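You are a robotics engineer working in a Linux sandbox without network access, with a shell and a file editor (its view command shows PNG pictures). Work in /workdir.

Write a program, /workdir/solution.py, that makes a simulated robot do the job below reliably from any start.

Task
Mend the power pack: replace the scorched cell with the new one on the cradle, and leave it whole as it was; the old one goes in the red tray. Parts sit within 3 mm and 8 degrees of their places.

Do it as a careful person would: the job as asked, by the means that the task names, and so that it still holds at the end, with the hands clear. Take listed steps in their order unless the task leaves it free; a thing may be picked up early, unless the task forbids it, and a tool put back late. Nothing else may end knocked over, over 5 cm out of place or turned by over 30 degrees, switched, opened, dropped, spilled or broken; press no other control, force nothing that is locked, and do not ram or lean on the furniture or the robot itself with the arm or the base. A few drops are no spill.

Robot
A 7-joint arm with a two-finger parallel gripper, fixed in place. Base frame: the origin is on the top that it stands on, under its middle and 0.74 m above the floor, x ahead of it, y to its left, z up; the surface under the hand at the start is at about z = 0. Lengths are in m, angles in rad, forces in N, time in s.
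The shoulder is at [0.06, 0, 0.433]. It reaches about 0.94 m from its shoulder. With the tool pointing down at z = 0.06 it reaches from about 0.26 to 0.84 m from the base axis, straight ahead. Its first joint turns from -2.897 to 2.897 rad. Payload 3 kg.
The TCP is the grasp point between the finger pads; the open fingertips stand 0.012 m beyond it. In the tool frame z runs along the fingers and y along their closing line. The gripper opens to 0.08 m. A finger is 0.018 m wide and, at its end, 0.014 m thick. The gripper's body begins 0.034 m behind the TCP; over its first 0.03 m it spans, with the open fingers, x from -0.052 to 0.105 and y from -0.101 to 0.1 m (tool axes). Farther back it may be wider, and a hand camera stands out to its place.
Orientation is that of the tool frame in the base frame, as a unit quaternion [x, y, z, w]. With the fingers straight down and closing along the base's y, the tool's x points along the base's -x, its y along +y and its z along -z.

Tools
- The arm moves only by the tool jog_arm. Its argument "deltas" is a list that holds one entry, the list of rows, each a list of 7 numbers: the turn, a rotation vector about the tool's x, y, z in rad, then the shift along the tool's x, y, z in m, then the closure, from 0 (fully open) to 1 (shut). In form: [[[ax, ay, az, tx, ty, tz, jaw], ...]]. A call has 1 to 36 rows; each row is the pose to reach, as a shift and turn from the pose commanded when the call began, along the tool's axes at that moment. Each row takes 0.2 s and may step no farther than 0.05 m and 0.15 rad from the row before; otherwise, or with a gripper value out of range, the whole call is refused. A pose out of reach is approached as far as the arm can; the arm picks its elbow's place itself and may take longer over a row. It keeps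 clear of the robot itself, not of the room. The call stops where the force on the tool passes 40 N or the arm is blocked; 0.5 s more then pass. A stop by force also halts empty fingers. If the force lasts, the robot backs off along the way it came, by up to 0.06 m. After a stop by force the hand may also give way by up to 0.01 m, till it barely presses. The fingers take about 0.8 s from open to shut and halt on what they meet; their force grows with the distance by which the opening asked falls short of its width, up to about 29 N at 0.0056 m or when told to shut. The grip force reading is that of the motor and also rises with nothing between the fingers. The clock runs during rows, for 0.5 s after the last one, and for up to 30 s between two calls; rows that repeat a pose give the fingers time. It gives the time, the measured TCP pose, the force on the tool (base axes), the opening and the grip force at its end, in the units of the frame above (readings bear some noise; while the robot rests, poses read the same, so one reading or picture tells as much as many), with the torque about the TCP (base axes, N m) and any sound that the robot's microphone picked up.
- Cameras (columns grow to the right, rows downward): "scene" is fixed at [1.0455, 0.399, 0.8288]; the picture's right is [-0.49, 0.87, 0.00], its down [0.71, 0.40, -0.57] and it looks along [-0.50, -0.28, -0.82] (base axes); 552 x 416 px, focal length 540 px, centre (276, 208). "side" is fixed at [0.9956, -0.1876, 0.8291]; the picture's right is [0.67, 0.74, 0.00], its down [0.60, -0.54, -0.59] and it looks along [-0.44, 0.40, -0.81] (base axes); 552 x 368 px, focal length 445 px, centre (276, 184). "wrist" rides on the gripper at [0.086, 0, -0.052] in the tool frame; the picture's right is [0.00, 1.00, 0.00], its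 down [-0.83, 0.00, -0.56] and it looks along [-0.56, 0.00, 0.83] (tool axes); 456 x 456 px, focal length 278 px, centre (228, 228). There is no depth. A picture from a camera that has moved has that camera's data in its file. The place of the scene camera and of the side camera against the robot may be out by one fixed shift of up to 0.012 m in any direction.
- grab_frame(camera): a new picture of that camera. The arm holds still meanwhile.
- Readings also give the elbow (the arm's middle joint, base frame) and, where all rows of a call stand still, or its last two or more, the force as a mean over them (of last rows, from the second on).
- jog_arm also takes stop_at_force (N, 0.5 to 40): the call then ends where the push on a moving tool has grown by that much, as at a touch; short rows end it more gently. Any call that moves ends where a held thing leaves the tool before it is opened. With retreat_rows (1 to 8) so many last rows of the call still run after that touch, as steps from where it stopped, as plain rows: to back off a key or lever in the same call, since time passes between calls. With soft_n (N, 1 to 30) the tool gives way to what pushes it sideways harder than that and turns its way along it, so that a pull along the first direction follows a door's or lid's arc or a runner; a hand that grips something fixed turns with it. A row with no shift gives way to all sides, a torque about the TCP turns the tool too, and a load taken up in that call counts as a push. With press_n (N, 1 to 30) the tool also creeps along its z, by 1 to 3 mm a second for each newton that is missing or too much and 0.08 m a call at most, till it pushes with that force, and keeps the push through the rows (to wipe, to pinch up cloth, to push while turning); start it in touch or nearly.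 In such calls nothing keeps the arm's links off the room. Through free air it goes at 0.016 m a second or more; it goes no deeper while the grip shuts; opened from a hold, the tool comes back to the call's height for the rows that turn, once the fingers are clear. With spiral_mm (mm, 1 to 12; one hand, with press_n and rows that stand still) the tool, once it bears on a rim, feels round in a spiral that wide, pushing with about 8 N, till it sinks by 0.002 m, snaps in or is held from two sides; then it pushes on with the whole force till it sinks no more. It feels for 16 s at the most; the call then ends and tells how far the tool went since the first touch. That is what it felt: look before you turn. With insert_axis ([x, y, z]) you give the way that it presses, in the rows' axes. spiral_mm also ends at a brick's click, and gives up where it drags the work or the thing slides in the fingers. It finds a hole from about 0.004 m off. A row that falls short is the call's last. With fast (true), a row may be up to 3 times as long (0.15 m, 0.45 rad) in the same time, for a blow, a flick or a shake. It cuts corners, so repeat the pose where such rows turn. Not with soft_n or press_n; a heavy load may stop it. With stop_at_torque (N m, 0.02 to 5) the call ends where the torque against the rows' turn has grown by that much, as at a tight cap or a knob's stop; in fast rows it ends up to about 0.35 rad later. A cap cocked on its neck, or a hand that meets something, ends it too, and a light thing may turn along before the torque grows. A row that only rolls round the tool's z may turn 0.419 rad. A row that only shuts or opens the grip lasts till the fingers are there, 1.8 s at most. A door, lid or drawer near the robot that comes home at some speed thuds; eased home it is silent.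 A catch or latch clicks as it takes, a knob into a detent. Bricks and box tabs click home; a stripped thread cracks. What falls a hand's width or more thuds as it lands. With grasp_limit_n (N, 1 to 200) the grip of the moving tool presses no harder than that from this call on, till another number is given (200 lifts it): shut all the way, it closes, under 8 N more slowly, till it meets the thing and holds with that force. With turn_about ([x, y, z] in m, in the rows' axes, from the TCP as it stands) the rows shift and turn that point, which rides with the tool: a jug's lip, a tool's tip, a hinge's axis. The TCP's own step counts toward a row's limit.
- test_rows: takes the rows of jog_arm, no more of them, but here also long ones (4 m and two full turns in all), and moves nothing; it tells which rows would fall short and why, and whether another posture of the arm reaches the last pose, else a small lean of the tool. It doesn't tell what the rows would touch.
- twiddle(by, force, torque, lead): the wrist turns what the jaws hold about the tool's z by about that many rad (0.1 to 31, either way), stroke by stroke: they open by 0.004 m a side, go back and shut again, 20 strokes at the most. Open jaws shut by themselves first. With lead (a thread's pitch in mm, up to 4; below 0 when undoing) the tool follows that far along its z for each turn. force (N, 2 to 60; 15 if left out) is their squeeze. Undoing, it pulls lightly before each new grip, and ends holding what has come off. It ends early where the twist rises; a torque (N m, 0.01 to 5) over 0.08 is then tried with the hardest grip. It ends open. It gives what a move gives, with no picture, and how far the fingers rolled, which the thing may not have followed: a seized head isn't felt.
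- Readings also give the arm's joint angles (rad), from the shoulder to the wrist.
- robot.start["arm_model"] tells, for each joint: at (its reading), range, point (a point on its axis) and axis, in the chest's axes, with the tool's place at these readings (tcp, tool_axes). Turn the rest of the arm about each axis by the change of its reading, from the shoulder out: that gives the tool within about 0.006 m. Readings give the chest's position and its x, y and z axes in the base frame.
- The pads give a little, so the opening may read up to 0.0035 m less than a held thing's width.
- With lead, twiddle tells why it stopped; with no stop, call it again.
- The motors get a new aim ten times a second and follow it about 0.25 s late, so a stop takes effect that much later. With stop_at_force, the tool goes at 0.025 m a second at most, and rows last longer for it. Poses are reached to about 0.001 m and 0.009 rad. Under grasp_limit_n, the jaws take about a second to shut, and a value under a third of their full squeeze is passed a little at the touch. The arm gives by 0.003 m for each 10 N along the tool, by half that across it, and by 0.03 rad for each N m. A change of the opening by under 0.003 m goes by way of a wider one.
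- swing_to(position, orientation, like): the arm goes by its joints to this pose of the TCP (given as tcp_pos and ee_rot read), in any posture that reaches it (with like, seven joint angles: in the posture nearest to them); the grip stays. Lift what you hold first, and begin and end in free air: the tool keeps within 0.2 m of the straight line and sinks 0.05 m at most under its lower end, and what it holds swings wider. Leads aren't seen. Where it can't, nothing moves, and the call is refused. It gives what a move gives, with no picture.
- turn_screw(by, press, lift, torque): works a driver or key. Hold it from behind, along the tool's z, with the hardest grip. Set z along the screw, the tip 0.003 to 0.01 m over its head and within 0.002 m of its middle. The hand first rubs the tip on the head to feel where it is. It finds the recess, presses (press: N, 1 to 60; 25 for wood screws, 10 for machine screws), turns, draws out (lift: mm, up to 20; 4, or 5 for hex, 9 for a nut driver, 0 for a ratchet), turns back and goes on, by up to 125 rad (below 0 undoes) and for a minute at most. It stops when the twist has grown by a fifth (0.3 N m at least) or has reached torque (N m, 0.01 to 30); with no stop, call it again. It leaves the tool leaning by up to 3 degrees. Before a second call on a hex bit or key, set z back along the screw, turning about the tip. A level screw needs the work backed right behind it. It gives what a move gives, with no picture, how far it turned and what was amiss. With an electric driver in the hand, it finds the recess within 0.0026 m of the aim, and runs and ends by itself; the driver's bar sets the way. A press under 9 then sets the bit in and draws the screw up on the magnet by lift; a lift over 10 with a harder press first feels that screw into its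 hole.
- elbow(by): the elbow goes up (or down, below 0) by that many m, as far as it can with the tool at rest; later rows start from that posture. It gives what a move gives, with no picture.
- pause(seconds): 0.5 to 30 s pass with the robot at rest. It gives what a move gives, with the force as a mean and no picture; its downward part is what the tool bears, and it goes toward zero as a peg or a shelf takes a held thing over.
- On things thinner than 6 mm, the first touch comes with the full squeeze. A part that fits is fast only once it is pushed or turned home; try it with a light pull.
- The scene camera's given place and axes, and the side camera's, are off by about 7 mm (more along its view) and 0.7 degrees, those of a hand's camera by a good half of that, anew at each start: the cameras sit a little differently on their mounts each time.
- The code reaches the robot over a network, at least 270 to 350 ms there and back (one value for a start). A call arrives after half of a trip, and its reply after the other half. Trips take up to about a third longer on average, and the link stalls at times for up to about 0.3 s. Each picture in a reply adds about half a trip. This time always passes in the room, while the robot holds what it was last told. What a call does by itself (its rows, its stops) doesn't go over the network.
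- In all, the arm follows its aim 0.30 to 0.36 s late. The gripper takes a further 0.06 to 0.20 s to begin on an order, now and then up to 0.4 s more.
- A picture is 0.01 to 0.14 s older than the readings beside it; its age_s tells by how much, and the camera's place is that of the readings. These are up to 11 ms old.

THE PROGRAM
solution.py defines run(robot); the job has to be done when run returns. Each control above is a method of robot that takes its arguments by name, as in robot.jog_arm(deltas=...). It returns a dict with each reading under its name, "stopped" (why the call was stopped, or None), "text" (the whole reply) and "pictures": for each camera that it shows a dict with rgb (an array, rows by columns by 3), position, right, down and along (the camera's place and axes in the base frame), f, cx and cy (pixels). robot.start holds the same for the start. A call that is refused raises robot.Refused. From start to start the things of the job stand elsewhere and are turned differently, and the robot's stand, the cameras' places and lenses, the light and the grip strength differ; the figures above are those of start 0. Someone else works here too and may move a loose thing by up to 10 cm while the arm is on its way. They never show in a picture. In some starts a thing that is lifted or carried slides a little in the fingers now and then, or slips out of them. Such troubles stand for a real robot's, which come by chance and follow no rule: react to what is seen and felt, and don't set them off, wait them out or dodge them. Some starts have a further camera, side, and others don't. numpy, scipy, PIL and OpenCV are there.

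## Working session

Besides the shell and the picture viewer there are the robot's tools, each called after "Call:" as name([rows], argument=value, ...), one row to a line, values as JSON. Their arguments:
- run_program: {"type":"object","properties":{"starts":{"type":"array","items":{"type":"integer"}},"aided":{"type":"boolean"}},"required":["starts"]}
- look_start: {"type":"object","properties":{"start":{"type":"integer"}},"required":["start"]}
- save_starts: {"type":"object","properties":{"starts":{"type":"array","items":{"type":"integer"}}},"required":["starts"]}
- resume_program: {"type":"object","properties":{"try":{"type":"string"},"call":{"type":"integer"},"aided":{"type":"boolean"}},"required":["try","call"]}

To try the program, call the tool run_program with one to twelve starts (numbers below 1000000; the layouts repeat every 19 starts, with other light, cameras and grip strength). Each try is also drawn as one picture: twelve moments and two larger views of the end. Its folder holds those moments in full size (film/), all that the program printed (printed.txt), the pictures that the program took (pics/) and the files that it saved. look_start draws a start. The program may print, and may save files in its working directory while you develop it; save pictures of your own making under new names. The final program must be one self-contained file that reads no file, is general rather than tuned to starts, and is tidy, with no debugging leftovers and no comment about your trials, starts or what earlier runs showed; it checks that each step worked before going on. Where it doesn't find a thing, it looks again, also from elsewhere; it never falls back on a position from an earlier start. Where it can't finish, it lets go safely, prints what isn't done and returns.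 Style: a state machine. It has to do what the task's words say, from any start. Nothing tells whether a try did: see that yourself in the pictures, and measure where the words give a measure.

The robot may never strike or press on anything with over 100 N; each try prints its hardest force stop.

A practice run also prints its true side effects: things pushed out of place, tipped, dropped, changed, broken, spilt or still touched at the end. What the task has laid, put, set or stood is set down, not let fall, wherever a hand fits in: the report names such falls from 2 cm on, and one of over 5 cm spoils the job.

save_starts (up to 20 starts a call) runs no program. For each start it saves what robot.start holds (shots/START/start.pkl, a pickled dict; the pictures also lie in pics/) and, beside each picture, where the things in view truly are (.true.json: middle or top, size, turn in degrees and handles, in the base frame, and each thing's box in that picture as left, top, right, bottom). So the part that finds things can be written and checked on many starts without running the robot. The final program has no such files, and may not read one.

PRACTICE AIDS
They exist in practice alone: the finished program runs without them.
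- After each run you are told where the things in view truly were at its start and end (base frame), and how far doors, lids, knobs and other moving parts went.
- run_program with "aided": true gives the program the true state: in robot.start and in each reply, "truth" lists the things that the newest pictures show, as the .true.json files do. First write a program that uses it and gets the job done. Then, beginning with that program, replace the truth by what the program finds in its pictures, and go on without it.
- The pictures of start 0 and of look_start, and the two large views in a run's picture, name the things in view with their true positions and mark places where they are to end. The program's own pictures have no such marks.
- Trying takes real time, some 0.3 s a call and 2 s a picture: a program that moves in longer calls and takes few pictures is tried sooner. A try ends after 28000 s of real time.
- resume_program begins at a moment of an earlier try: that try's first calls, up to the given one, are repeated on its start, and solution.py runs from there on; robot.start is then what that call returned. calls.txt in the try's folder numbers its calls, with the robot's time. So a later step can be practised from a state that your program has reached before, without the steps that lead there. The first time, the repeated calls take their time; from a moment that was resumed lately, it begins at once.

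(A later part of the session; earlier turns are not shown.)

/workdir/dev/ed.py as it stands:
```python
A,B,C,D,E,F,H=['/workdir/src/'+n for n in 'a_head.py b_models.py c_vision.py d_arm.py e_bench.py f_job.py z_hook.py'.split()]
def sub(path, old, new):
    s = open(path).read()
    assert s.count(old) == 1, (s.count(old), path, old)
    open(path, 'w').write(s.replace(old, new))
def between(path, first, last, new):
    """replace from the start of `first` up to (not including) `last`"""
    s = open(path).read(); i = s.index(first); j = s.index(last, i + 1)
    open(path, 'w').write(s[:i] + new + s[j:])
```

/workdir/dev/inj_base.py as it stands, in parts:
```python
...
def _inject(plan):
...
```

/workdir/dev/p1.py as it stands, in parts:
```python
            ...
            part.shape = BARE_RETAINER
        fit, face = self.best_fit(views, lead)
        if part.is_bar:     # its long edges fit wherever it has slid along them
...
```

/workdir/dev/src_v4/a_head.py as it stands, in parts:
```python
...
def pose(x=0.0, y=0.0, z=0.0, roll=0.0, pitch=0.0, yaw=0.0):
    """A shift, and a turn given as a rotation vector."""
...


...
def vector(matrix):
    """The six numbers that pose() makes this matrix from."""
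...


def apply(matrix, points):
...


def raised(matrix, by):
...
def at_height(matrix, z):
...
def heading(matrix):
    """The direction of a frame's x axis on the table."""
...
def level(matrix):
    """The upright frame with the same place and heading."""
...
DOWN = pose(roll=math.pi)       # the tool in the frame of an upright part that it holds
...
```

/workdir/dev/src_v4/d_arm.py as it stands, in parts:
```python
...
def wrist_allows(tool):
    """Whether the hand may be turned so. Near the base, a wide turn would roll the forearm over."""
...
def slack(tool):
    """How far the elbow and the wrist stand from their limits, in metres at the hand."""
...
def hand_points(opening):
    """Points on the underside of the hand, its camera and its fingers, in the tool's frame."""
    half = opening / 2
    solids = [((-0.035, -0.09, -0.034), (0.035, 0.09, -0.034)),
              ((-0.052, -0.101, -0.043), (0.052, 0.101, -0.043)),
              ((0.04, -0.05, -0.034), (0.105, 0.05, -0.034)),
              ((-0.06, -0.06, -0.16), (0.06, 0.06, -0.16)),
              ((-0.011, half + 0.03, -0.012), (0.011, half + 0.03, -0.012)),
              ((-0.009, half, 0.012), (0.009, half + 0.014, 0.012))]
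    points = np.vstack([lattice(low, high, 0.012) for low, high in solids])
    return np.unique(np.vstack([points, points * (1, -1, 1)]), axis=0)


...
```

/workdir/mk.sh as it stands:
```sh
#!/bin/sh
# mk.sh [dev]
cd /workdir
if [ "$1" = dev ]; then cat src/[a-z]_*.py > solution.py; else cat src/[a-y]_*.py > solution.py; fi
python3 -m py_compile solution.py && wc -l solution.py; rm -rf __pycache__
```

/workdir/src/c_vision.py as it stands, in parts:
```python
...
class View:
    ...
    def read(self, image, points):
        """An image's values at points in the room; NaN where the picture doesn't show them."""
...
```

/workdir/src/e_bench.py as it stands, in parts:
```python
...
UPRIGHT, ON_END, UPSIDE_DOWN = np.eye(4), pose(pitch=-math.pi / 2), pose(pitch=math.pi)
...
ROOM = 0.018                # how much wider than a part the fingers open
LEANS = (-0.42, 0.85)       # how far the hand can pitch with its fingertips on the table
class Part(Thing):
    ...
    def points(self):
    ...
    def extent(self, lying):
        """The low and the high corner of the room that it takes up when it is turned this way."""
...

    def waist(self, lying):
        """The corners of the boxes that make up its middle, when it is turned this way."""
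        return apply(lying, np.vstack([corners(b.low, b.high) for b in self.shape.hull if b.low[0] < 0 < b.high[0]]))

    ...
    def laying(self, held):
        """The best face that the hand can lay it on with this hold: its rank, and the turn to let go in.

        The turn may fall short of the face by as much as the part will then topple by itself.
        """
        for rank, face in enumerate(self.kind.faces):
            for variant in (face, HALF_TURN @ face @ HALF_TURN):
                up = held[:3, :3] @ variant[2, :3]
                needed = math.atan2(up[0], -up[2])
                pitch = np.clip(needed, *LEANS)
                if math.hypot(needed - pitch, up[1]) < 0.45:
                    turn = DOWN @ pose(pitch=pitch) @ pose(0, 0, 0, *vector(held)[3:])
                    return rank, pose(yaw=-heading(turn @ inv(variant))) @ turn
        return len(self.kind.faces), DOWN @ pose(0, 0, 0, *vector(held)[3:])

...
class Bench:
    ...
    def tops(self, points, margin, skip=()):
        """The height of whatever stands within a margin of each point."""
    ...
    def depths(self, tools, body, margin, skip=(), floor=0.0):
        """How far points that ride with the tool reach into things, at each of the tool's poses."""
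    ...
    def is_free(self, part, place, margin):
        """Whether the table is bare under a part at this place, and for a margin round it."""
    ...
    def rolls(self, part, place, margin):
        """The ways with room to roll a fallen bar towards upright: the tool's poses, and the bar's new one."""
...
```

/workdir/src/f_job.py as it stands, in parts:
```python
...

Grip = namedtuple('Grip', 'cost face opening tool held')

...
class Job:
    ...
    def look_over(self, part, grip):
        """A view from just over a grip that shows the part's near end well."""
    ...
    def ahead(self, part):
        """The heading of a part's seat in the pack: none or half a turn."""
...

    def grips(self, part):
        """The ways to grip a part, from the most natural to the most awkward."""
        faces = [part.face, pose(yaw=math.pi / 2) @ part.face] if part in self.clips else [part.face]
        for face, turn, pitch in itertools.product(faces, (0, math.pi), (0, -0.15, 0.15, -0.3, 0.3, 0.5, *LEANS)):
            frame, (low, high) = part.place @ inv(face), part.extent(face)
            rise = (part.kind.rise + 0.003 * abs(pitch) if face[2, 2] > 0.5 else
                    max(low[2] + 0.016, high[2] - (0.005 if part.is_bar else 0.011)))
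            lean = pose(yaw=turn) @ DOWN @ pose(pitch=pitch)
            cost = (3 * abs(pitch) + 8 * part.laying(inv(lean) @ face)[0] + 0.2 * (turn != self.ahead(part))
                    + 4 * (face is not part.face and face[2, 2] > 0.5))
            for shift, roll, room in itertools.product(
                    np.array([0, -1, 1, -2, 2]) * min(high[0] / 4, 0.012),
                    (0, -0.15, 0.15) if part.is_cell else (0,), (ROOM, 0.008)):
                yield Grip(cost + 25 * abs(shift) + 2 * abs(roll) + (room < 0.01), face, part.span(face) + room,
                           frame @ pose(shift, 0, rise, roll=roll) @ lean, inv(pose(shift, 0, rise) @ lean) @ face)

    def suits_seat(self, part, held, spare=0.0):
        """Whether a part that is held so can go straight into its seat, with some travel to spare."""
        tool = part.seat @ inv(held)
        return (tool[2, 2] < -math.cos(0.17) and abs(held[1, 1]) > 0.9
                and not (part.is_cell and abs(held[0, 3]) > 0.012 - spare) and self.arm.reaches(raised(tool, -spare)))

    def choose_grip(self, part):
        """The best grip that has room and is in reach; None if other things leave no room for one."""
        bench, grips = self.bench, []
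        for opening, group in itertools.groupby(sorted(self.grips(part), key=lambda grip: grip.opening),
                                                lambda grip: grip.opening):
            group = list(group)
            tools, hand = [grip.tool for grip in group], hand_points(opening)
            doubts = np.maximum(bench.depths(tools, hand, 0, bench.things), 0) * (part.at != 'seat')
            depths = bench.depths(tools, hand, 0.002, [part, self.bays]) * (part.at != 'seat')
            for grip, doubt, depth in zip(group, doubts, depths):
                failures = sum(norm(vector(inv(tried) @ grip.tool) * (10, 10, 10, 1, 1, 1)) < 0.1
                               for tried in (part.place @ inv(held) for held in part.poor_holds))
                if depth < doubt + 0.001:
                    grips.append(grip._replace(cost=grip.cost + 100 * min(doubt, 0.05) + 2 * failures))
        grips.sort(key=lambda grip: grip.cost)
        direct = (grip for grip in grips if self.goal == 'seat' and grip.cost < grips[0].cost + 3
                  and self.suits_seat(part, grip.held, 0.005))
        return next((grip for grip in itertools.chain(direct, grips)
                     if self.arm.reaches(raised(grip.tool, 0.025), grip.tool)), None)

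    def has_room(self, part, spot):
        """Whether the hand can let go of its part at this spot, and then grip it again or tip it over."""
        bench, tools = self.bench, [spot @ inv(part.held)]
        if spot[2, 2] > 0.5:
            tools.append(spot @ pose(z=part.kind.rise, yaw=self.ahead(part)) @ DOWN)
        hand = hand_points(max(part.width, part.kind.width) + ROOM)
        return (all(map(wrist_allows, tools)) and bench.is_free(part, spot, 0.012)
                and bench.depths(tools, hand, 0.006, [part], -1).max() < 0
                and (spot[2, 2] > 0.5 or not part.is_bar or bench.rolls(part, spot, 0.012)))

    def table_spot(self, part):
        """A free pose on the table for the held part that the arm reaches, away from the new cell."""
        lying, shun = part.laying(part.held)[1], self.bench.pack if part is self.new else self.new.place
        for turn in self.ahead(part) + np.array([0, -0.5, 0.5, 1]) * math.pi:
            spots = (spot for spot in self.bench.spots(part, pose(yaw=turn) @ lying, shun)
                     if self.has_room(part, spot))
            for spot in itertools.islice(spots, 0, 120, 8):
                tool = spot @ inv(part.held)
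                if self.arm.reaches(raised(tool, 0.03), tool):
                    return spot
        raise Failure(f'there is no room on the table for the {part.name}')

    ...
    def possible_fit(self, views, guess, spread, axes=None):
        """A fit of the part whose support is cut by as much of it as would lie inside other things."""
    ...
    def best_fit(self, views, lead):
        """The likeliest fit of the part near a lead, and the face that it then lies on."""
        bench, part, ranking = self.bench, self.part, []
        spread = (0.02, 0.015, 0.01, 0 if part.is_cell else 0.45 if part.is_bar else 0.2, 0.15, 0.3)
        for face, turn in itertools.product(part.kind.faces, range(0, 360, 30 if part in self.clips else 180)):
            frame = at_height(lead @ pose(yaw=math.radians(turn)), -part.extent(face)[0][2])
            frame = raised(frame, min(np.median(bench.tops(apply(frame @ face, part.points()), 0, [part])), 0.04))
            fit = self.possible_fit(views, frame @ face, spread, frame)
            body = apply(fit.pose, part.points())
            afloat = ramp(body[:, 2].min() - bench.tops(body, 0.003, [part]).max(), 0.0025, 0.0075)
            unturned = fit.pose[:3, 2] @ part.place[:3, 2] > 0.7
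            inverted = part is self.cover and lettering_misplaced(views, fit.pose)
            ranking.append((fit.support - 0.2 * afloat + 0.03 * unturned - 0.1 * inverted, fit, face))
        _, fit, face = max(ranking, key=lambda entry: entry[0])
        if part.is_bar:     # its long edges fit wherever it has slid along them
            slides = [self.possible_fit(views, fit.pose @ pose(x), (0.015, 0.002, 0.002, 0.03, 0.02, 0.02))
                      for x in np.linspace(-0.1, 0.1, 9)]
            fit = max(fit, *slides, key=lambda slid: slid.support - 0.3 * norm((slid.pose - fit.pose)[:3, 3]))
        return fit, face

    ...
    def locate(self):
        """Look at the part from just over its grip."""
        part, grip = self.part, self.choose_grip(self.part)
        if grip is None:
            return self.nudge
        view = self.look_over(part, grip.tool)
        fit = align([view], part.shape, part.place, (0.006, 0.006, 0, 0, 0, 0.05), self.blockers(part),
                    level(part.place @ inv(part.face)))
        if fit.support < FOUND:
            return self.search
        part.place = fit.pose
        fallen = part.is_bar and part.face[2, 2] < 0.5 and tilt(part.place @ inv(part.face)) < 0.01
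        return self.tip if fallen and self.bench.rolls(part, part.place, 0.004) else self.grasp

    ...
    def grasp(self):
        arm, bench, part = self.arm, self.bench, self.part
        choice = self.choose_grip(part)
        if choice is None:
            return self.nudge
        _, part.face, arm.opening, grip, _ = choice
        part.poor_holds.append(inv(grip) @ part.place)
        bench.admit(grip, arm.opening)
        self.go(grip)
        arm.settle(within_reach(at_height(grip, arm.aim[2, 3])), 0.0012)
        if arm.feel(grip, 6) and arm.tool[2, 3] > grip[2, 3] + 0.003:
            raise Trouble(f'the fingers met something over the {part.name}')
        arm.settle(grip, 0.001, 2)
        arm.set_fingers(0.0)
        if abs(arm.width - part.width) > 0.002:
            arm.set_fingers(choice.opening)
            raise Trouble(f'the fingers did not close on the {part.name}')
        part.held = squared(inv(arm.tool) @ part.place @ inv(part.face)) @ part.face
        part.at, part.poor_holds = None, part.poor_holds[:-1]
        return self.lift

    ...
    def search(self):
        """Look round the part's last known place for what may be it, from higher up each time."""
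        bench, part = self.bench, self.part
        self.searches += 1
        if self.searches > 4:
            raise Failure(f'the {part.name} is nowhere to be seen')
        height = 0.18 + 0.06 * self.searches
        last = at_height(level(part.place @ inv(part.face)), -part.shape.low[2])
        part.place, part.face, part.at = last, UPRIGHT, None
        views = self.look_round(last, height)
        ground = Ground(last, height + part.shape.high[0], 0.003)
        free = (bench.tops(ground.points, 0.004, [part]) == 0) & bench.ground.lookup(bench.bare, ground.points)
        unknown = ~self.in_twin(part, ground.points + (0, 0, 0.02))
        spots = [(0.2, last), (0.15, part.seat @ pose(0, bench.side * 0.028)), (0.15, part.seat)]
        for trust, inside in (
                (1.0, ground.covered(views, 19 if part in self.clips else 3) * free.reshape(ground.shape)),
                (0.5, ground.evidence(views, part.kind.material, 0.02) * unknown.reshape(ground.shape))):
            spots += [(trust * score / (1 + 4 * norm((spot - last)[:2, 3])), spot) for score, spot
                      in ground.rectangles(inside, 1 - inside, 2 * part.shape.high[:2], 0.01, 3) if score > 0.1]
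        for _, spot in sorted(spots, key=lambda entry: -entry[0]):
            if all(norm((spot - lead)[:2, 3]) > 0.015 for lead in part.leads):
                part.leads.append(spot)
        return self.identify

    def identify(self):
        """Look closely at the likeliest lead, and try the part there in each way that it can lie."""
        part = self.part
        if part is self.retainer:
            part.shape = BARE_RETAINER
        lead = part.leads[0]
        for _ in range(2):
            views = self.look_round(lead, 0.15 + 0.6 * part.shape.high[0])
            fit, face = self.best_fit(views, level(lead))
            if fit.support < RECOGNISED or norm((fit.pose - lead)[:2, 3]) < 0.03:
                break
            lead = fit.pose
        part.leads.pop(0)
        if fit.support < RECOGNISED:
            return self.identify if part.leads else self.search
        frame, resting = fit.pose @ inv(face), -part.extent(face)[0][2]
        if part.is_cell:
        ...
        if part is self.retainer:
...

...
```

```bash
cd /workdir; cat dev/inject.py; echo ------; cat dev/inj_tip.py | head -60; grep -h NOTE runs/04[234]*/log.txt | grep "{" | cut -c1-400
```

```text
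exec(open('/workdir/dev/inj_roll.py').read(), globals())
def _gripped(j, p, flip, probe):
    arm = j.arm; place = p.place @ flip; log = []
    y0 = _y(j, _t('battery cover'))
    def pr(tag):
        f = j.bench.pack[:3, :3].T @ arm.force; t = _t('battery cover')
        log.append(f"{tag}:" + (f"{t['tilt']}° y{_y(j, t) - y0:.0f} z{t['foot_top_z'][0]*1000:.0f}" if t else '-') + f" f{f[1]:.1f},{f[2]:.1f} w{arm.width*1000:.0f}")
    frame = at_height(level(place), 0); w = p.waist(inv(frame) @ place); (_, back, _), (_, edge, top) = w.min(0), w.max(0)
    arm.opening = edge - back + ROOM
    grip = frame @ pose(0, (edge + back) / 2, top - 0.002) @ DOWN @ flip
    j.go(grip); arm.feel(grip, 6); arm.set_fingers(0.0); w0 = arm.width; pr('grip')
    hinge = frame @ pose(0, edge)
    turned = lambda a, t: hinge @ pose(roll=-a) @ inv(hinge) @ t
    A = 0.6
    arm.follow([raised(turned(a, grip), 0.001) for a in np.linspace(0, A, 8)], stop_at_force=15); pr('rolled')
    held = turned(A, grip); side = turned(A, frame)[:3, 1]
    for gap in (0.006, 0.014, 0.022):
        arm.opening = w0 + gap
        arm.follow([pose(*side * (gap / 2 + 0.001)) @ raised(held, 0.002)] * 2); pr('open')
    tip = frame @ pose(0, back, top - 0.014)
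    start = arm.aim
    path = [pose(*(turned(a, tip) - turned(A, tip))[:3, 3] + (0, 0, 0.012 * (a - A))) @ start for a in np.linspace(A, 1.2, 7)]
    for i in (1, 3, 5): arm.follow(path[i:i+2], stop_at_force=8); pr('push')
    arm.follow(line(arm.aim, arm.aim @ pose(z=-0.035), 0.006)); pr('out')
    up = raised(at_height(level(arm.aim), arm.aim[2, 3]) @ DOWN, 0.02)
    arm.travel(line(arm.aim, up)); print('NOTE', ' | '.join(log))
    return ''
COVERTEST = True
def _main(j, r):
    _until(j, lambda: j.cover.at == 'aside'); _save(j, 'job.pkl'); print('NOTE saved', _L['t'])
    k = _roll(j, j.cover, 'battery cover', 0, 1, _gripped)
    k = _roll(j, j.cover, 'battery cover', k, -1, _gripped); print('NOTE', _res)
------
exec(open('/workdir/dev/inj_base.py').read(), globals())
def _t(name):
    for cam in ('scene', 'wrist'):
        c = [t for t in _L['job'].robot.grab_frame(camera=cam)['truth'] if t['name'] == name]
        if c: return c[0]
def _frame(name):
    t = _t(name); j = _L['job']
    if t is None: j.arm.opening = 0.08; j.go(raised(j.arm.aim, 0.08)); t = _t(name)
    f = at_height(pose(*t['centre'] + _off(), yaw=math.radians(t['yaw'])), 0)
    if f[:2, 0] @ j.bench.pack[:2, 0] < 0: f = f @ HALF_TURN
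    print('NOTE', name, _pk(f), t['tilt'], t['foot_top_z'])
    return f, t
def _cycle(j, p, N, n):
    for k in range(n):
        frame, t = _frame(N); j.part, j.goal = p, 'aside'; p.leads = []
        a = t['tilt']; face = UPRIGHT if a < 45 else DOWN if a > 135 else pose(roll=math.pi / 2 if _prev.get(N) == 'down' else -math.pi / 2)
        _prev[N] = 'down' if a > 135 else 'up'
        mid = (p.shape.low + p.shape.high) / 2
        p.face = face; p.place = raised(frame, sum(t['foot_top_z']) / 2) @ face @ pose(*-mid)
        if k == 0:
            st = j.grasp
            try:
                while st.__name__ != 'next_step': st = st()
            except Trouble as e: print('NOTE', e); j.arm.rise(0.04)
        else:
            try: j.tip()
            except Trouble as e: j.arm.rise(0.04)
        j.look_round(p.place, 0.15 + 0.6 * p.shape.high[0])
    frame, t = _frame(N)
_prev = {}
def _main(j, r):
    j = _load(f'/workdir/runs/024_start{_START}/job2.pkl', r); _L['job'] = j; j.arm.note(r.start)
    for p, _ in j.plan: p.is_bar = p.kind.faces is BAR_FACES
    _cycle(j, j.cover, 'battery cover', 3)
NOTE cell retainer {'0>1': ['F3', 'F21', 'F2', 'F2', 'F3', 'F3', 'F4', 'F3', 'F1', 'F1', 'F17', 'F0!', 'F1!', 'F0!', 'F0!', 'F0!', 'F0!', 'F0!', 'F1!', 'F0!']}
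NOTE cell retainer {'0>1': ['F19', 'F4', 'F4', 'F18', 'F4', 'F1', 'F1', 'F0', 'F0', 'F0', 'F1', 'F0', 'F0', 'F0!', 'F0', 'F0', 'F0', 'F0', 'F0', 'F0']}
NOTE battery cover {'0>1': ['F1', 'F12', 'F-9', 'F21', 'F-5!', 'F-5!', 'F13', 'F13!', 'F15!', 'F4!', 'F-11!', 'F-7!', 'F-5!', 'F16!', 'F-5!', 'F-8!', 'F14!', 'F8!', 'F1!', 'F-8!']}
NOTE battery cover {'0>1': ['F23', 'F22', 'F22', 'F23', 'F22', 'F22', 'F21', 'F22', 'F16', 'F14', 'F0', 'F-1', 'F1', 'F0', 'F0', 'F0', 'F0', 'F-4', 'F3', 'F1']}
NOTE battery cover {'0>1': ['F6', 'F1', 'F4', 'F6', 'F8', 'F6', 'F6', 'F6', 'F7', 'F-0', 'F5', 'F5', 'F2', 'F1!', 'F1', 'F5', 'F4', 'F1', 'F-1', 'F3']}
NOTE cell retainer {'0>1': ['F9', 'F13', 'F13', 'F13', 'F8', 'F1', 'F0', 'F0', 'F0', 'F1', 'F0', 'F0', 'F0', 'F0', 'F0', 'F0', 'F0', 'F0', 'F0', 'F0']}
NOTE {'0>1': ['F17'], '0>-1': ['F4']}
```

```bash
cd /workdir/dev; cp inject.py inj_griproll.py; rm -rf src_v5; cp -r ../src src_v5; cat > e12.py <<'EOF'
from ed import *
sub(D, """              ((0.04, -0.05, -0.034), (0.105, 0.05, -0.034)),
""", """              ((-0.052, -0.101, -0.1), (-0.052, 0.101, -0.07)),
              ((0.04, -0.05, -0.034), (0.105, 0.05, -0.034)),
""")
sub(E, '''        """The best face that the hand can lay it on with this hold: its rank, and the turn to let go in.
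''', '''        """The best face that the hand can lay it on with this hold: rank, face, and the turn to let go in.
''')
sub(E, "return rank, pose(yaw=-heading(turn @ inv(variant))) @ turn", "return rank, variant, pose(yaw=-heading(turn @ inv(variant))) @ turn")
sub(E, """        return len(self.kind.faces), DOWN @ pose(0, 0, 0, *vector(held)[3:])""",
"""        turn = DOWN @ pose(0, 0, 0, *vector(held)[3:])
        return len(self.kind.faces), turn, turn""")
sub(E, '''    def waist(self, lying):''', '''    def resting(self, frame, face):
        """Its pose when it lies on this face on the table, with a frame's place and heading."""
        return at_height(level(frame), -self.extent(face)[0][2]) @ face

    def waist(self, lying):''')
sub(F, "Grip = namedtuple('Grip', 'cost face opening tool held')", "Grip = namedtuple('Grip', 'cost rank face opening tool held')")
between(F, "    def grips(self, part):", "    def suits_seat", '''    def grips(self, part, place, lying):
        """The ways to grip a part that lies so. Their rank is that of the face they can lay it on."""
        crosswise = part in self.clips and max(lying[2, 2], abs(lying[2, 1])) > 0.5
        faces = [lying, pose(yaw=math.pi / 2) @ lying] if crosswise else [lying]
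        for face, turn, pitch in itertools.product(faces, (0, math.pi), (0, -0.15, 0.15, -0.3, 0.3, 0.5, *LEANS)):
            frame, (low, high) = place @ inv(face), part.extent(face)
            rise = (part.kind.rise + 0.003 * abs(pitch) if face[2, 2] > 0.5 else
                    max(low[2] + 0.016, high[2] - (0.005 if part.is_bar else 0.011)))
            lean = pose(yaw=turn) @ DOWN @ pose(pitch=pitch)
            rank, span = part.laying(inv(lean) @ face)[0], part.span(face)
            cost = (3 * abs(pitch) + 8 * rank + 0.2 * (turn != self.ahead(part))
                    + 4 * (face is not lying and face[2, 2] > 0.5))
            for shift, roll, room in itertools.product(
                    np.array([0, -1, 1, -2, 2]) * min(high[0] / 4, 0.018),
                    (0, -0.15, 0.15) if part.is_cell else (0,), (ROOM, 0.008)):
                yield Grip(cost + 25 * abs(shift) + 2 * abs(roll) + (room < 0.01), rank, face, span + room,
                           frame @ pose(shift, 0, rise, roll=roll) @ lean, inv(pose(shift, 0, rise) @ lean) @ face)

''')
sub(F, """        for opening, group in itertools.groupby(sorted(self.grips(part), key=lambda grip: grip.opening),
                                                lambda grip: grip.opening):
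            group = list(group)
""", """        ways = list(self.grips(part, part.place, part.face))
        for opening in {grip.opening for grip in ways}:
            group = [grip for grip in ways if grip.opening == opening]
""")
between(F, "    def has_room(self, part, spot):", "    def table_spot", '''    def has_room(self, part, spot):
        """Whether the hand can let go of its part at this spot, and then grip it again or set it upright."""
        hand = hand_points(max(part.width, part.kind.width) + ROOM)

        def fits(tool):
            return wrist_allows(tool) and self.bench.depths([tool], hand, 0.006, [part], -1)[0] < 0

        if not (self.bench.is_free(part, spot, 0.012) and fits(spot @ inv(part.held))):
            return False
        if spot[2, 2] > 0.5:
            return fits(spot @ pose(z=part.kind.rise, yaw=self.ahead(part)) @ DOWN)
        if part.is_bar:
            return bool(self.bench.rolls(part, spot, 0.012))
        rank, face, _ = part.laying(part.held)
        return any(grip.rank < rank and grip.opening > part.width + 0.01 and slack(grip.tool) > 0.01 and fits(grip.tool)
                   for grip in self.grips(part, part.resting(spot @ inv(face), face), face))

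''')
sub(F, "lying, shun = part.laying(part.held)[1],", "lying, shun = part.laying(part.held)[2],")
sub(F, "_, part.face, arm.opening, grip, _ = choice", "part.face, arm.opening, grip = choice.face, choice.opening, choice.tool")
sub(F, """            frame = at_height(lead @ pose(yaw=math.radians(turn)), -part.extent(face)[0][2])
            frame = raised(frame, min(np.median(bench.tops(apply(frame @ face, part.points()), 0, [part])), 0.04))
            fit = self.possible_fit(views, frame @ face, spread, frame)
""", """            guess = part.resting(level(lead) @ pose(yaw=math.radians(turn)), face)
            guess = raised(guess, min(np.median(bench.tops(apply(guess, part.points()), 0, [part])), 0.04))
            fit = self.possible_fit(views, guess, spread, guess @ inv(face))
""")
sub(F, "fit, face = self.best_fit(views, level(lead))", "fit, face = self.best_fit(views, lead)")
sub(F, """        if grip is None:
            return self.nudge
        view = self.look_over(part, grip.tool)
""", """        if grip is None and part is self.board and self.goal == 'aside' and part.place[2, 3] < 0.01:
            part.at = 'aside'           # there will be room once the retainer is gone from beside it
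            return self.next_step
        if grip is None:
            return self.nudge
        view = self.look_over(part, grip.tool)
""")
sub(F, """        if self.searches > 4:
""", """        if self.searches > 1 and part is self.board and self.retainer.at != 'seat':
            part.place = None           # it may lie under the retainer; it is missed again when that has moved
            return self.next_step
        if self.searches > 4:
""")
sub(F, "        last = at_height(level(part.place @ inv(part.face)), -part.shape.low[2])\n", "        last = part.resting(part.place @ inv(part.face), UPRIGHT)\n")
EOF
python3 e12.py && cd .. && cat > dev/inject.py <<'EOF'
exec(open('/workdir/dev/inj_base.py').read(), globals())
_k = _START % 100
_inject([('retainer', 'aside' if _k % 2 else 'seat', -(0.022, 0.028, 0.034, 0.04, 0.046, 0.05)[_k // 2 % 6])])
EOF
./mk.sh dev
```

```text
1694 solution.py
```

Call:
run_program(starts=[100,101,102,103,104,105,106,107,108,109,110,111], aided=true)

```text
start 100: the program ran to its end; ended at 417 s after 198 calls; force stops 0; side effects: none; picture: runs/045_start100/film.png
truly, at the start (base frame, m): cell middle [0.273, -0.139, 0.013], turned 152.0 degrees; battery cover middle [0.435, 0.131, 0.032], turned -135.0 degrees; scrap top [0.644, 0.339, 0.004], turned -135.0 degrees; red tray middle [0.644, 0.339, 0.011], turned -135.0 degrees; leaflet middle [0.678, -0.105, 0.133], turned -139.0 degrees
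truly, at the end (base frame, m): cell middle [0.51, 0.206, 0.024], turned -135.0 degrees; cell middle [0.46, 0.155, 0.024], turned -135.0 degrees; cell middle [0.41, 0.106, 0.024], turned -135.0 degrees; cell middle [0.36, 0.055, 0.024], turned -135.0 degrees; cell retainer middle [0.401, 0.169, 0.012], turned -134.0 degrees; protection board middle [0.381, 0.188, 0.005], turned -123.0 degrees; steel clip middle [0.379, 0.258, 0.011], turned -135.0 degrees; steel clip middle [0.308, 0.187, 0.011], turned -134.0 degrees; battery cover middle [0.295, 0.301, 0.017], turned -135.0 degrees; scorched cell middle [0.654, 0.348, 0.013], turned -150.0 degrees; scrap top [0.644, 0.339, 0.004], turned -135.0 degrees; red tray middle [0.644, 0.339, 0.011], turned -135.0 degrees; cradle middle [0.228, -0.096, 0.008], turned -96.0 degrees; leaflet middle [0.678, -0.105, 0.133], turned -139.0 degrees
261 Setback: the retainer is not in the fingers.
263 Setback: the part left the fingers.
310 NOTE inject ('retainer', 'seat', -0.022)
319 Setback: the part left the fingers.
350 NOTE retainer lies (-2.7 -50.1 12.0 | 0 0 19) tilt 114 [-0.001, 0.026] -> next_step true-est[-0.9 -0.6 -0.3 yaw -0.2 tilt 114]
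406 NOTE board lies (-2.0 -77.7 5.0 | 0 0 211) tilt 0 [0.0, 0.01] -> next_step true-est[-0.4 -0.1 -0.0 yaw 0.2 tilt 0]
406 Stopping: the fingers can neither get round the retainer nor move it.
417 Not done: the retainer is not in its seat; the board is not in its seat; the clip is not in its seat; the clip is not in its seat; the cover is not in its seat.
417 END t 416.9 calls 193 pics 59 setbacks 3

start 101: the program ran to its end; ended at 2052 s after 801 calls; force stops 0; side effects: none; picture: runs/045_start101/film.png
truly, at the start (base frame, m): cell middle [0.256, 0.27, 0.009], turned -60.0 degrees; battery cover middle [0.506, 0.201, 0.032], turned -135.0 degrees; scrap top [0.714, 0.41, 0.004], turned -135.0 degrees; red tray middle [0.714, 0.41, 0.011], turned -135.0 degrees; leaflet middle [0.683, -0.006, 0.133], turned -115.0 degrees; cradle middle [0.297, 0.014, 0.008], turned -135.0 degrees
truly, at the end (base frame, m): cell middle [0.581, 0.277, 0.024], turned -135.0 degrees; cell middle [0.256, 0.27, 0.009], turned -60.0 degrees; cell middle [0.481, 0.176, 0.024], turned -135.0 degrees; cell middle [0.43, 0.126, 0.024], turned -135.0 degrees; cell retainer middle [0.461, 0.251, 0.011], turned -136.0 degrees; protection board middle [0.452, 0.258, 0.005], turned -134.0 degrees; steel clip middle [0.442, 0.335, 0.011], turned -135.0 degrees; steel clip middle [0.372, 0.266, 0.011], turned -135.0 degrees; battery cover middle [0.421, 0.43, 0.017], turned -135.0 degrees; scorched cell middle [0.531, 0.227, 0.024], turned -135.0 degrees; scrap top [0.714, 0.41, 0.004], turned -135.0 degrees; cradle middle [0.297, 0.014, 0.008], turned -135.0 degrees; red tray middle [0.714, 0.41, 0.011], turned -135.0 degrees; leaflet middle [0.683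, -0.006, 0.133], turned -115.0 degrees
134 NOTE inject ('retainer', 'aside', -0.022)
142 Setback: the part left the fingers.
173 NOTE retainer lies (-4.8 -68.2 11.0 | 0 0 -17) tilt 26 [0.0, 0.022] -> next_step true-est[-1.3 1.4 3.0 yaw -0.0 tilt 26]
386 Setback: the retainer is not under the fingers.
610 Setback: the retainer is not under the fingers.
835 Setback: the retainer is not under the fingers.
1068 Setback: the retainer is not under the fingers.
1285 Setback: the retainer is not under the fingers.
1525 Setback: the retainer is not under the fingers.
1756 Setback: the retainer is not under the fingers.
1981 Setback: the retainer is not under the fingers.
2052 Traceback (most recent call last):
  File "solution.py", line 1691, in run
    _main(j, r)
    ~~~~~^^^^^^
  File "<string>", line 1, in _main
  File "solution.py", line 988, in run
    state = state()
  File "solution.py", line 1636, in g
    sr = self.searches; r = f(self)
                            ~^^^^^^
  File "solution.py", line 1530, in identify
    views = self.look_round(lead, 0.15 + 0.6 * part.shape.high[0])
  File "solution.py", line 1020, in look_round
    return [self.look_from(overhead(place, height, turn, 0.45 * height)) for turn in (0.8, -0.3, -1.4)]
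            ~~~~~~~~~~~~~~^^^^^^^^^^^^^^^^^^^^^^^^^^^^^^^^^^^^^^^^^^^^^^
  File "solution.py", line 1014, in look_from
    return self.arm.look()
           ~~~~~~~~~~~~~^^
  File "solution.py", line 612, in look
    return self.view(self.robot.grab_frame(camera='wrist')['pictures']['wrist'], relearn)
                     ~~~~~~~~~~~~~~~~~~~~~^^^^^^^^^^^^^^^^
  File "solution.py", line 1608, in call
    if _time.time() - _T0 > 2200 or _L["calls"] > 800: raise RuntimeError('dev limit')
                                                       ^^^^^^^^^^^^^^^^^^^^^^^^^^^^^^^
RuntimeError: dev limit

2052 END t 2051.8 calls 801 pics 322 setbacks 9

start 102: the program ran to its end; ended at 715 s after 314 calls; force stops 0; side effects: none; picture: runs/045_start102/film.png
truly, at the start (base frame, m): cell middle [-0.042, 0.377, 0.009], turned -32.0 degrees; battery cover middle [0.115, 0.45, 0.032], turned -90.0 degrees; scrap top [0.115, 0.745, 0.004], turned -90.0 degrees; leaflet middle [0.353, 0.408, 0.133], turned -80.0 degrees
truly, at the end (base frame, m): cell middle [0.115, 0.557, 0.024], turned -90.0 degrees; cell middle [0.114, 0.485, 0.024], turned -90.0 degrees; cell middle [0.115, 0.415, 0.024], turned -90.0 degrees; cell middle [0.115, 0.344, 0.024], turned -90.0 degrees; cell retainer middle [0.032, 0.453, 0.011], turned -91.0 degrees; protection board middle [0.018, 0.453, 0.005], turned -91.0 degrees; steel clip middle [-0.03, 0.502, 0.011], turned -91.0 degrees; steel clip middle [-0.032, 0.459, 0.011], turned -90.0 degrees; battery cover middle [-0.136, 0.47, 0.017], turned -90.0 degrees; scorched cell middle [0.119, 0.75, 0.013], turned -95.0 degrees; scrap top [0.115, 0.745, 0.004], turned -90.0 degrees; cradle middle [0.1, 0.17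, 0.008], turned -90.0 degrees; leaflet middle [0.353, 0.408, 0.133], turned -80.0 degrees; red tray middle [0.115, 0.745, 0.011], turned -90.0 degrees
261 NOTE inject ('retainer', 'seat', -0.028)
269 Setback: the part left the fingers.
300 NOTE retainer lies (-3.3 -83.1 11.0 | 0 0 18) tilt 152 [-0.001, 0.022] -> next_step true-est[-1.5 -0.1 -0.5 yaw -0.2 tilt 152]
429 NOTE board lies (-3.3 -96.1 5.0 | 0 0 18) tilt 180 [0.0, 0.01] -> next_step true-est[-0.2 -1.1 -2.6 yaw -0.1 tilt 180]
450 Setback: the fingers met something over the board.
482 Setback: the fingers met something over the board.
512 Setback: the fingers met something over the board.
580 NOTE board lies (-3.3 -97.1 5.0 | 0 0 -17) tilt 180 [0.0, 0.01] -> next_step true-est[-0.6 -1.8 -2.4 yaw -0.0 tilt 180]
594 Setback: the fingers met something over the board.
619 Setback: the retainer is not under the fingers.
644 Setback: the retainer is not under the fingers.
668 Setback: the retainer is not under the fingers.
692 Setback: the retainer is not under the fingers.
706 Stopping: the fingers can neither get round the retainer nor move it.
715 Not done: the retainer is not in its seat; the board is not in its seat; the clip is not in its seat; the clip is not in its seat; the cover is not in its seat.
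715 END t 714.8 calls 305 pics 103 setbacks 9

start 103: the program ran to its end; ended at 199 s after 95 calls; force stops 0; side effects: none; picture: runs/045_start103/film.png
truly, at the start (base frame, m): cell middle [0.123, 0.344, 0.009], turned -39.0 degrees; battery cover middle [0.329, 0.378, 0.032], turned -135.0 degrees; scrap top [0.538, 0.587, 0.004], turned -135.0 degrees; leaflet middle [0.568, 0.164, 0.133], turned -124.0 degrees; tape measure middle [0.325, -0.155, 0.033], turned -160.0 degrees
truly, at the end (base frame, m): cell middle [0.404, 0.454, 0.024], turned -135.0 degrees; cell middle [0.123, 0.344, 0.009], turned -39.0 degrees; cell middle [0.304, 0.353, 0.024], turned -135.0 degrees; cell middle [0.254, 0.303, 0.024], turned -135.0 degrees; cell retainer middle [0.296, 0.441, 0.01], turned -136.0 degrees; protection board middle [0.283, 0.454, 0.006], turned -145.0 degrees; steel clip middle [0.265, 0.513, 0.011], turned -135.0 degrees; steel clip middle [0.195, 0.442, 0.011], turned -136.0 degrees; battery cover middle [0.189, 0.549, 0.017], turned -135.0 degrees; scorched cell middle [0.354, 0.403, 0.024], turned -135.0 degrees; scrap top [0.538, 0.587, 0.004], turned -135.0 degrees; red tray middle [0.538, 0.587, 0.011], turned -135.0 degrees; cradle middle [0.12, 0.191, 0.008], turned -135.0 degrees; leaflet middle [0.568, 0.164, 0.133], turned -124.0 degrees
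134 NOTE inject ('retainer', 'aside', -0.028)
141 Setback: the part left the fingers.
172 NOTE retainer lies (-22.7 -69.2 10.0 | 0 0 -17) tilt 159 [0.0, 0.02] -> next_step true-est[-1.1 -1.2 -2.9 yaw 0.1 tilt 159]
191 Stopping: the fingers can neither get round the retainer nor move it.
199 Not done: the scorched cell is not in its tray; the new cell is not in its seat; the retainer is not in its seat; the board is not in its seat; the clip is not in its seat; the clip is not in its seat; the cover is not in its seat.
199 END t 199.3 calls 95 pics 29 setbacks 1

start 104: the program ran to its end; ended at 317 s after 159 calls; force stops 0; side effects: none; picture: runs/045_start104/film.png
truly, at the start (base frame, m): cell middle [0.293, 0.204, 0.009], turned 127.0 degrees; battery cover middle [0.47, 0.166, 0.032], turned -135.0 degrees; scrap top [0.679, 0.375, 0.004], turned -135.0 degrees; leaflet middle [0.633, 0.026, 0.133], turned -145.0 degrees; cradle middle [0.262, -0.021, 0.008], turned -135.0 degrees; tape measure middle [0.467, -0.368, 0.033], turned -160.0 degrees
truly, at the end (base frame, m): cell middle [0.546, 0.241, 0.024], turned -135.0 degrees; cell middle [0.496, 0.191, 0.024], turned -135.0 degrees; cell middle [0.445, 0.141, 0.024], turned -135.0 degrees; cell middle [0.395, 0.091, 0.024], turned -135.0 degrees; cell retainer middle [0.446, 0.256, 0.011], turned -138.0 degrees; protection board middle [0.437, 0.265, 0.005], turned -138.0 degrees; steel clip middle [0.407, 0.301, 0.011], turned -135.0 degrees; steel clip middle [0.357, 0.251, 0.011], turned -135.0 degrees; battery cover middle [0.322, 0.344, 0.017], turned -135.0 degrees; scorched cell middle [0.686, 0.374, 0.013], turned -149.0 degrees; scrap top [0.679, 0.375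, 0.004], turned -135.0 degrees; leaflet middle [0.633, 0.026, 0.133], turned -145.0 degrees; red tray middle [0.679, 0.375, 0.011], turned -135.0 degrees; cradle middle [0.262, -0.021, 0.008], turned -135.0 degrees
250 NOTE inject ('retainer', 'seat', -0.034)
259 Setback: the part left the fingers.
288 NOTE retainer lies (-45.2 -80.9 11.0 | 0 0 -52) tilt 152 [-0.001, 0.022] -> next_step true-est[-0.8 -0.7 2.9 yaw 0.0 tilt 152]
308 Stopping: the fingers can neither get round the retainer nor move it.
317 Not done: the retainer is not in its seat; the board is not in its seat; the clip is not in its seat; the clip is not in its seat; the cover is not in its seat.
317 END t 316.8 calls 157 pics 48 setbacks 1

start 105: the program ran to its end; ended at 1092 s after 503 calls; force stops 0; side effects: none; picture: runs/045_start105/film.png
truly, at the start (base frame, m): cell middle [0.488, 0.064, 0.009], turned -130.0 degrees; battery cover middle [0.5, 0.135, 0.032], turned 180.0 degrees; scrap top [0.795, 0.135, 0.004], turned 180.0 degrees; leaflet middle [0.528, -0.182, 0.133], turned 178.0 degrees
truly, at the end (base frame, m): cell middle [0.536, 0.136, 0.024], turned -180.0 degrees; battery cover middle [0.5, 0.135, 0.032], turned -180.0 degrees; scorched cell middle [0.8, 0.135, 0.013], turned -170.0 degrees; scrap top [0.795, 0.135, 0.004], turned -180.0 degrees; cradle middle [0.22, 0.15, 0.008], turned 180.0 degrees; leaflet middle [0.528, -0.182, 0.133], turned 178.0 degrees; red tray middle [0.795, 0.135, 0.011], turned -180.0 degrees
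60 Setback: the part left the fingers.
110 NOTE cover lies (1.0 -0.9 33.0 | 0 0 -0) tilt 0 [0.016, 0.05] -> next_step true-est[-0.1 -0.1 -1.0 yaw 0.1 tilt 0]
189 Setback: the part left the fingers.
220 NOTE clip lies (80.0 -69.9 11.0 | 0 0 -17) tilt 0 [0.0, 0.023] -> next_step true-est[0.6 0.5 -0.7 yaw -0.4 tilt 0]
275 NOTE inject ('retainer', 'aside', -0.034)
283 Setback: the part left the fingers.
314 NOTE retainer lies (-3.0 -56.9 12.0 | 0 0 35) tilt 114 [-0.001, 0.026] -> next_step true-est[-1.0 0.7 -2.5 yaw 0.1 tilt 114]
370 NOTE board lies (2.0 -109.9 5.0 | 0 0 -70) tilt 180 [0.0, 0.01] -> next_step true-est[-0.3 -0.6 -0.1 yaw -0.1 tilt 180]
408 Setback: the retainer lay too close to something.
588 Setback: the retainer had fallen over.
626 Setback: the retainer had fallen over.
661 Setback: the retainer needs a better grip.
724 Setback: the retainer had fallen over.
810 Setback: the board had fallen over.
848 Setback: the board had fallen over.
978 Setback: the part left the fingers.
1008 NOTE clip lies (-59.0 -114.9 11.0 | 0 0 17) tilt 0 [0.0, 0.023] -> next_step true-est[0.6 0.1 -0.6 yaw 0.0 tilt 0]
1092 The pack is mended.
1092 END t 1091.6 calls 503 pics 139 setbacks 11

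start 106: the program ran to its end; ended at 574 s after 282 calls; force stops 0; side effects: none; picture: runs/045_start106/film.png
truly, at the start (base frame, m): cell middle [0.43, 0.086, 0.009], turned -68.0 degrees; battery cover middle [0.435, 0.201, 0.032], turned -135.0 degrees; scrap top [0.644, 0.41, 0.004], turned -135.0 degrees; cradle middle [0.226, 0.014, 0.008], turned -135.0 degrees; leaflet middle [0.613, -0.029, 0.133], turned -148.0 degrees; red tray middle [0.644, 0.41, 0.011], turned -135.0 degrees
truly, at the end (base frame, m): cell middle [0.46, 0.226, 0.024], turned -135.0 degrees; battery cover middle [0.435, 0.201, 0.032], turned -135.0 degrees; scorched cell middle [0.649, 0.413, 0.013], turned -145.0 degrees; scrap top [0.644, 0.41, 0.004], turned -135.0 degrees; cradle middle [0.226, 0.014, 0.008], turned -135.0 degrees; leaflet middle [0.613, -0.029, 0.133], turned -148.0 degrees; red tray middle [0.644, 0.41, 0.011], turned -135.0 degrees
61 Setback: the part left the fingers.
92 NOTE cover lies (-8.7 -92.4 17.0 | 0 0 0) tilt 0 [0.0, 0.034] -> next_step true-est[-0.3 -0.9 -0.1 yaw -0.3 tilt 0]
331 NOTE inject ('retainer', 'seat', -0.04)
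340 Setback: the part left the fingers.
372 NOTE retainer lies (-2.3 -66.2 6.0 | 0 0 -52) tilt 0 [0.0, 0.013] -> next_step true-est[-0.5 -0.4 1.4 yaw -0.0 tilt 0]
386 Setback: the retainer lay too close to something.
574 The pack is mended.
574 END t 573.6 calls 277 pics 72 setbacks 3

start 107: the program ran to its end; ended at 871 s after 372 calls; force stops 0; side effects: none; picture: runs/045_start107/film.png
truly, at the start (base frame, m): cell middle [0.461, 0.341, 0.009], turned -66.0 degrees; battery cover middle [0.47, 0.166, 0.032], turned -135.0 degrees; scrap top [0.679, 0.375, 0.004], turned -135.0 degrees; leaflet middle [0.628, -0.046, 0.133], turned -136.0 degrees; tape measure middle [0.467, -0.368, 0.033], turned -160.0 degrees; cradle middle [0.262, -0.021, 0.008], turned -135.0 degrees
truly, at the end (base frame, m): cell middle [0.546, 0.241, 0.024], turned -135.0 degrees; cell middle [0.461, 0.341, 0.009], turned -66.0 degrees; cell middle [0.445, 0.141, 0.024], turned -135.0 degrees; cell middle [0.395, 0.091, 0.024], turned -135.0 degrees; cell retainer middle [0.377, 0.197, 0.011], turned -137.0 degrees; protection board middle [0.367, 0.208, 0.005], turned -138.0 degrees; steel clip middle [0.4, 0.293, 0.011], turned -135.0 degrees; steel clip middle [0.335, 0.233, 0.011], turned -136.0 degrees; battery cover middle [0.323, 0.343, 0.017], turned -135.0 degrees; scorched cell middle [0.495, 0.191, 0.024], turned -135.0 degrees; scrap top [0.679, 0.375, 0.004], turned -135.0 degrees; cradle middle [0.262, -0.021, 0.008], turned -135.0 degrees; leaflet middle [0.628, -0.046, 0.133], turned -136.0 degrees; red tray middle [0.679, 0.375, 0.011], turned -135.0 degrees
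151 NOTE inject ('retainer', 'aside', -0.04)
160 Setback: the part left the fingers.
190 NOTE retainer lies (41.7 -88.0 11.0 | 0 0 -34) tilt 152 [-0.001, 0.022] -> next_step true-est[-1.7 -1.0 -0.1 yaw -0.1 tilt 152]
226 Setback: the fingers met something over the board.
252 Setback: the retainer is not under the fingers.
276 Setback: the retainer is not under the fingers.
302 Setback: the retainer is not under the fingers.
342 Setback: the retainer is not under the fingers.
367 Setback: the retainer is not under the fingers.
393 Setback: the retainer is not under the fingers.
431 Setback: the retainer is not under the fingers.
456 Setback: the retainer is not under the fingers.
481 Setback: the retainer is not under the fingers.
519 Setback: the retainer is not under the fingers.
543 Setback: the retainer is not under the fingers.
567 Setback: the retainer is not under the fingers.
606 Setback: the retainer is not under the fingers.
631 Setback: the retainer is not under the fingers.
656 Setback: the retainer is not under the fingers.
695 Setback: the retainer is not under the fingers.
719 Setback: the retainer is not under the fingers.
744 Setback: the retainer is not under the fingers.
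783 Setback: the retainer is not under the fingers.
809 Setback: the retainer is not under the fingers.
834 Setback: the retainer is not under the fingers.
862 Stopping: the fingers can neither get round the retainer nor move it.
871 Not done: the scorched cell is not in its tray; the new cell is not in its seat; the retainer is not in its seat; the board is not in its seat; the clip is not in its seat; the clip is not in its seat; the cover is not in its seat.
871 END t 871.2 calls 369 pics 96 setbacks 23

start 108: the program ran to its end; ended at 328 s after 162 calls; force stops 0; side effects: none; picture: runs/045_start108/film.png
truly, at the start (base frame, m): cell middle [0.139, 0.496, 0.009], turned -12.0 degrees; battery cover middle [0.329, 0.378, 0.032], turned -135.0 degrees; scrap top [0.537, 0.587, 0.004], turned -135.0 degrees
truly, at the end (base frame, m): cell middle [0.404, 0.454, 0.024], turned -135.0 degrees; cell middle [0.354, 0.403, 0.024], turned -135.0 degrees; cell middle [0.304, 0.353, 0.024], turned -135.0 degrees; cell middle [0.253, 0.303, 0.024], turned -135.0 degrees; cell retainer middle [0.315, 0.436, 0.006], turned -135.0 degrees; protection board middle [0.315, 0.436, 0.014], turned -135.0 degrees; steel clip middle [0.216, 0.562, 0.011], turned -135.0 degrees; steel clip middle [0.096, 0.401, 0.011], turned -136.0 degrees; battery cover middle [0.251, 0.485, 0.017], turned -135.0 degrees; scorched cell middle [0.542, 0.593, 0.013], turned -129.0 degrees; scrap top [0.537, 0.587, 0.004], turned -135.0 degrees; leaflet middle [0.465, 0.193, 0.133], turned -152.0 degrees; red tray middle [0.537, 0.587, 0.011], turned -135.0 degrees; cradle middle [0.12, 0.191, 0.008], turned -135.0 degrees
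278 NOTE inject ('retainer', 'seat', -0.046)
288 Setback: the part left the fingers.
319 NOTE retainer lies (-31.8 -52.2 6.0 | 0 0 1) tilt 0 [0.0, 0.013] -> next_step true-est[-0.8 0.5 1.5 yaw 0.0 tilt 0]
319 Stopping: the fingers can neither get round the retainer nor move it.
328 Not done: the retainer is not in its seat; the clip is not in its seat; the clip is not in its seat; the cover is not in its seat.
328 END t 328.0 calls 161 pics 45 setbacks 1

start 109: the program ran to its end; ended at 1092 s after 477 calls; force stops 0; side effects: none; picture: runs/045_start109/film.png
truly, at the start (base frame, m): cell middle [0.279, 0.386, 0.009], turned 97.0 degrees; battery cover middle [0.165, 0.5, 0.032], turned -90.0 degrees; scrap top [0.165, 0.795, 0.004], turned -90.0 degrees; leaflet middle [0.467, 0.552, 0.133], turned -98.0 degrees; cradle middle [0.15, 0.22, 0.008], turned -90.0 degrees
truly, at the end (base frame, m): cell middle [0.165, 0.536, 0.024], turned -90.0 degrees; battery cover middle [0.165, 0.5, 0.032], turned -90.0 degrees; scrap top [0.165, 0.795, 0.004], turned -90.0 degrees; red tray middle [0.165, 0.795, 0.011], turned -90.0 degrees; leaflet middle [0.468, 0.552, 0.133], turned -98.0 degrees; cradle middle [0.15, 0.22, 0.008], turned -90.0 degrees
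57 Setback: the part left the fingers.
88 NOTE cover lies (0.4 0.9 33.0 | 0 0 -0) tilt 0 [0.016, 0.05] -> next_step true-est[0.3 0.9 -3.9 yaw -0.2 tilt 0]
127 NOTE cover lies (0.4 0.9 33.0 | 0 0 -0) tilt 0 [0.016, 0.05] -> next_step true-est[0.8 0.9 -3.8 yaw -0.2 tilt 0]
166 NOTE cover lies (0.4 0.9 33.0 | 0 0 -0) tilt 0 [0.016, 0.05] -> next_step true-est[0.5 1.0 -3.8 yaw -0.2 tilt 0]
204 NOTE cover lies (0.4 0.9 33.0 | 0 0 -0) tilt 0 [0.016, 0.05] -> next_step true-est[-0.9 1.2 -2.1 yaw -0.1 tilt 0]
225 Setback: the fingers did not close on the cover.
280 NOTE cover lies (0.4 0.9 32.0 | 0 0 -0) tilt 0 [0.015, 0.049] -> next_step true-est[1.4 0.8 -3.5 yaw 0.0 tilt 0]
318 NOTE cover lies (0.4 0.9 32.0 | 0 0 -0) tilt 0 [0.015, 0.049] -> next_step true-est[-0.5 -0.4 0.2 yaw 0.0 tilt 0]
432 NOTE inject ('retainer', 'aside', -0.046)
440 Setback: the part left the fingers.
471 NOTE retainer lies (-5.6 -81.1 6.0 | 0 0 -192) tilt 180 [0.0, 0.013] -> next_step true-est[-0.9 -0.2 -2.0 yaw 0.1 tilt 180]
526 NOTE board lies (-10.6 -110.1 5.0 | 0 0 -70) tilt 180 [0.0, 0.01] -> next_step true-est[-0.3 -0.6 -0.0 yaw 0.2 tilt 180]
544 Setback: the retainer lay too close to something.
680 Setback: the fingers met something over the new cell.
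783 Setback: the retainer had fallen over.
822 Setback: the retainer had fallen over.
895 Setback: the board had fallen over.
936 Setback: the board had fallen over.
1092 The pack is mended.
1092 END t 1091.9 calls 476 pics 146 setbacks 9

start 110: the program ran to its end; ended at 899 s after 435 calls; force stops 0; side effects: none; picture: runs/045_start110/film.png
truly, at the start (base frame, m): cell middle [0.233, 0.142, 0.009], turned -29.0 degrees; battery cover middle [0.47, 0.166, 0.032], turned -135.0 degrees; scrap top [0.679, 0.375, 0.004], turned -135.0 degrees
truly, at the end (base frame, m): cell middle [0.496, 0.191, 0.024], turned -135.0 degrees; battery cover middle [0.47, 0.166, 0.032], turned -135.0 degrees; scorched cell middle [0.687, 0.373, 0.013], turned -149.0 degrees; scrap top [0.679, 0.375, 0.004], turned -135.0 degrees; cradle middle [0.262, -0.021, 0.008], turned -135.0 degrees; leaflet middle [0.587, -0.075, 0.133], turned -147.0 degrees; red tray middle [0.679, 0.375, 0.011], turned -135.0 degrees
229 Setback: the new cell needs a better grip.
314 NOTE inject ('retainer', 'seat', -0.05)
321 Setback: the part left the fingers.
351 NOTE retainer lies (-19.3 -79.6 6.0 | 0 0 18) tilt 180 [0.0, 0.013] -> next_step true-est[-0.9 -0.7 -2.0 yaw -0.5 tilt 180]
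406 NOTE board lies (-20.7 -109.3 5.0 | 0 0 35) tilt 0 [0.0, 0.01] -> next_step true-est[-1.5 -0.1 -0.0 yaw -0.4 tilt 0]
424 Setback: the retainer needs a better grip.
495 Setback: the retainer had fallen over.
536 Setback: the retainer had fallen over.
576 Setback: the retainer had fallen over.
613 Setback: the retainer had fallen over.
648 Setback: the retainer needs a better grip.
716 Setback: the retainer had fallen over.
899 The pack is mended.
899 END t 898.8 calls 433 pics 118 setbacks 9

start 111: the program ran to its end; ended at 597 s after 298 calls; force stops 0; side effects: none; picture: runs/045_start111/film.png
truly, at the start (base frame, m): cell middle [0.149, 0.494, 0.009], turned -71.0 degrees; battery cover middle [0.258, 0.378, 0.032], turned -135.0 degrees; scrap top [0.467, 0.587, 0.004], turned -135.0 degrees; leaflet middle [0.351, 0.16, 0.133], turned -122.0 degrees; red tray middle [0.467, 0.587, 0.011], turned -135.0 degrees; cradle middle [0.05, 0.191, 0.008], turned -135.0 degrees
truly, at the end (base frame, m): cell middle [0.283, 0.404, 0.024], turned -135.0 degrees; battery cover middle [0.258, 0.378, 0.032], turned -135.0 degrees; scorched cell middle [0.472, 0.589, 0.013], turned -125.0 degrees; scrap top [0.467, 0.587, 0.004], turned -135.0 degrees; leaflet middle [0.351, 0.16, 0.133], turned -122.0 degrees; cradle middle [0.05, 0.191, 0.008], turned -135.0 degrees; red tray middle [0.467, 0.587, 0.011], turned -135.0 degrees
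139 NOTE inject ('retainer', 'aside', -0.05)
147 Setback: the part left the fingers.
179 NOTE retainer lies (-7.6 -56.2 6.0 | 0 0 18) tilt 0 [0.0, 0.013] -> next_step true-est[-0.8 0.1 1.5 yaw 0.1 tilt 0]
192 Setback: the retainer lay too close to something.
385 Setback: the clip needs a better grip.
454 Setback: the part left the fingers.
485 NOTE clip lies (-98.9 -66.8 11.0 | 0 0 1) tilt 0 [0.0, 0.023] -> next_step true-est[0.2 -0.5 -0.5 yaw -0.3 tilt 0]
508 Setback: the clip needs a better grip.
597 The pack is mended.
597 END t 596.6 calls 288 pics 80 setbacks 5
```

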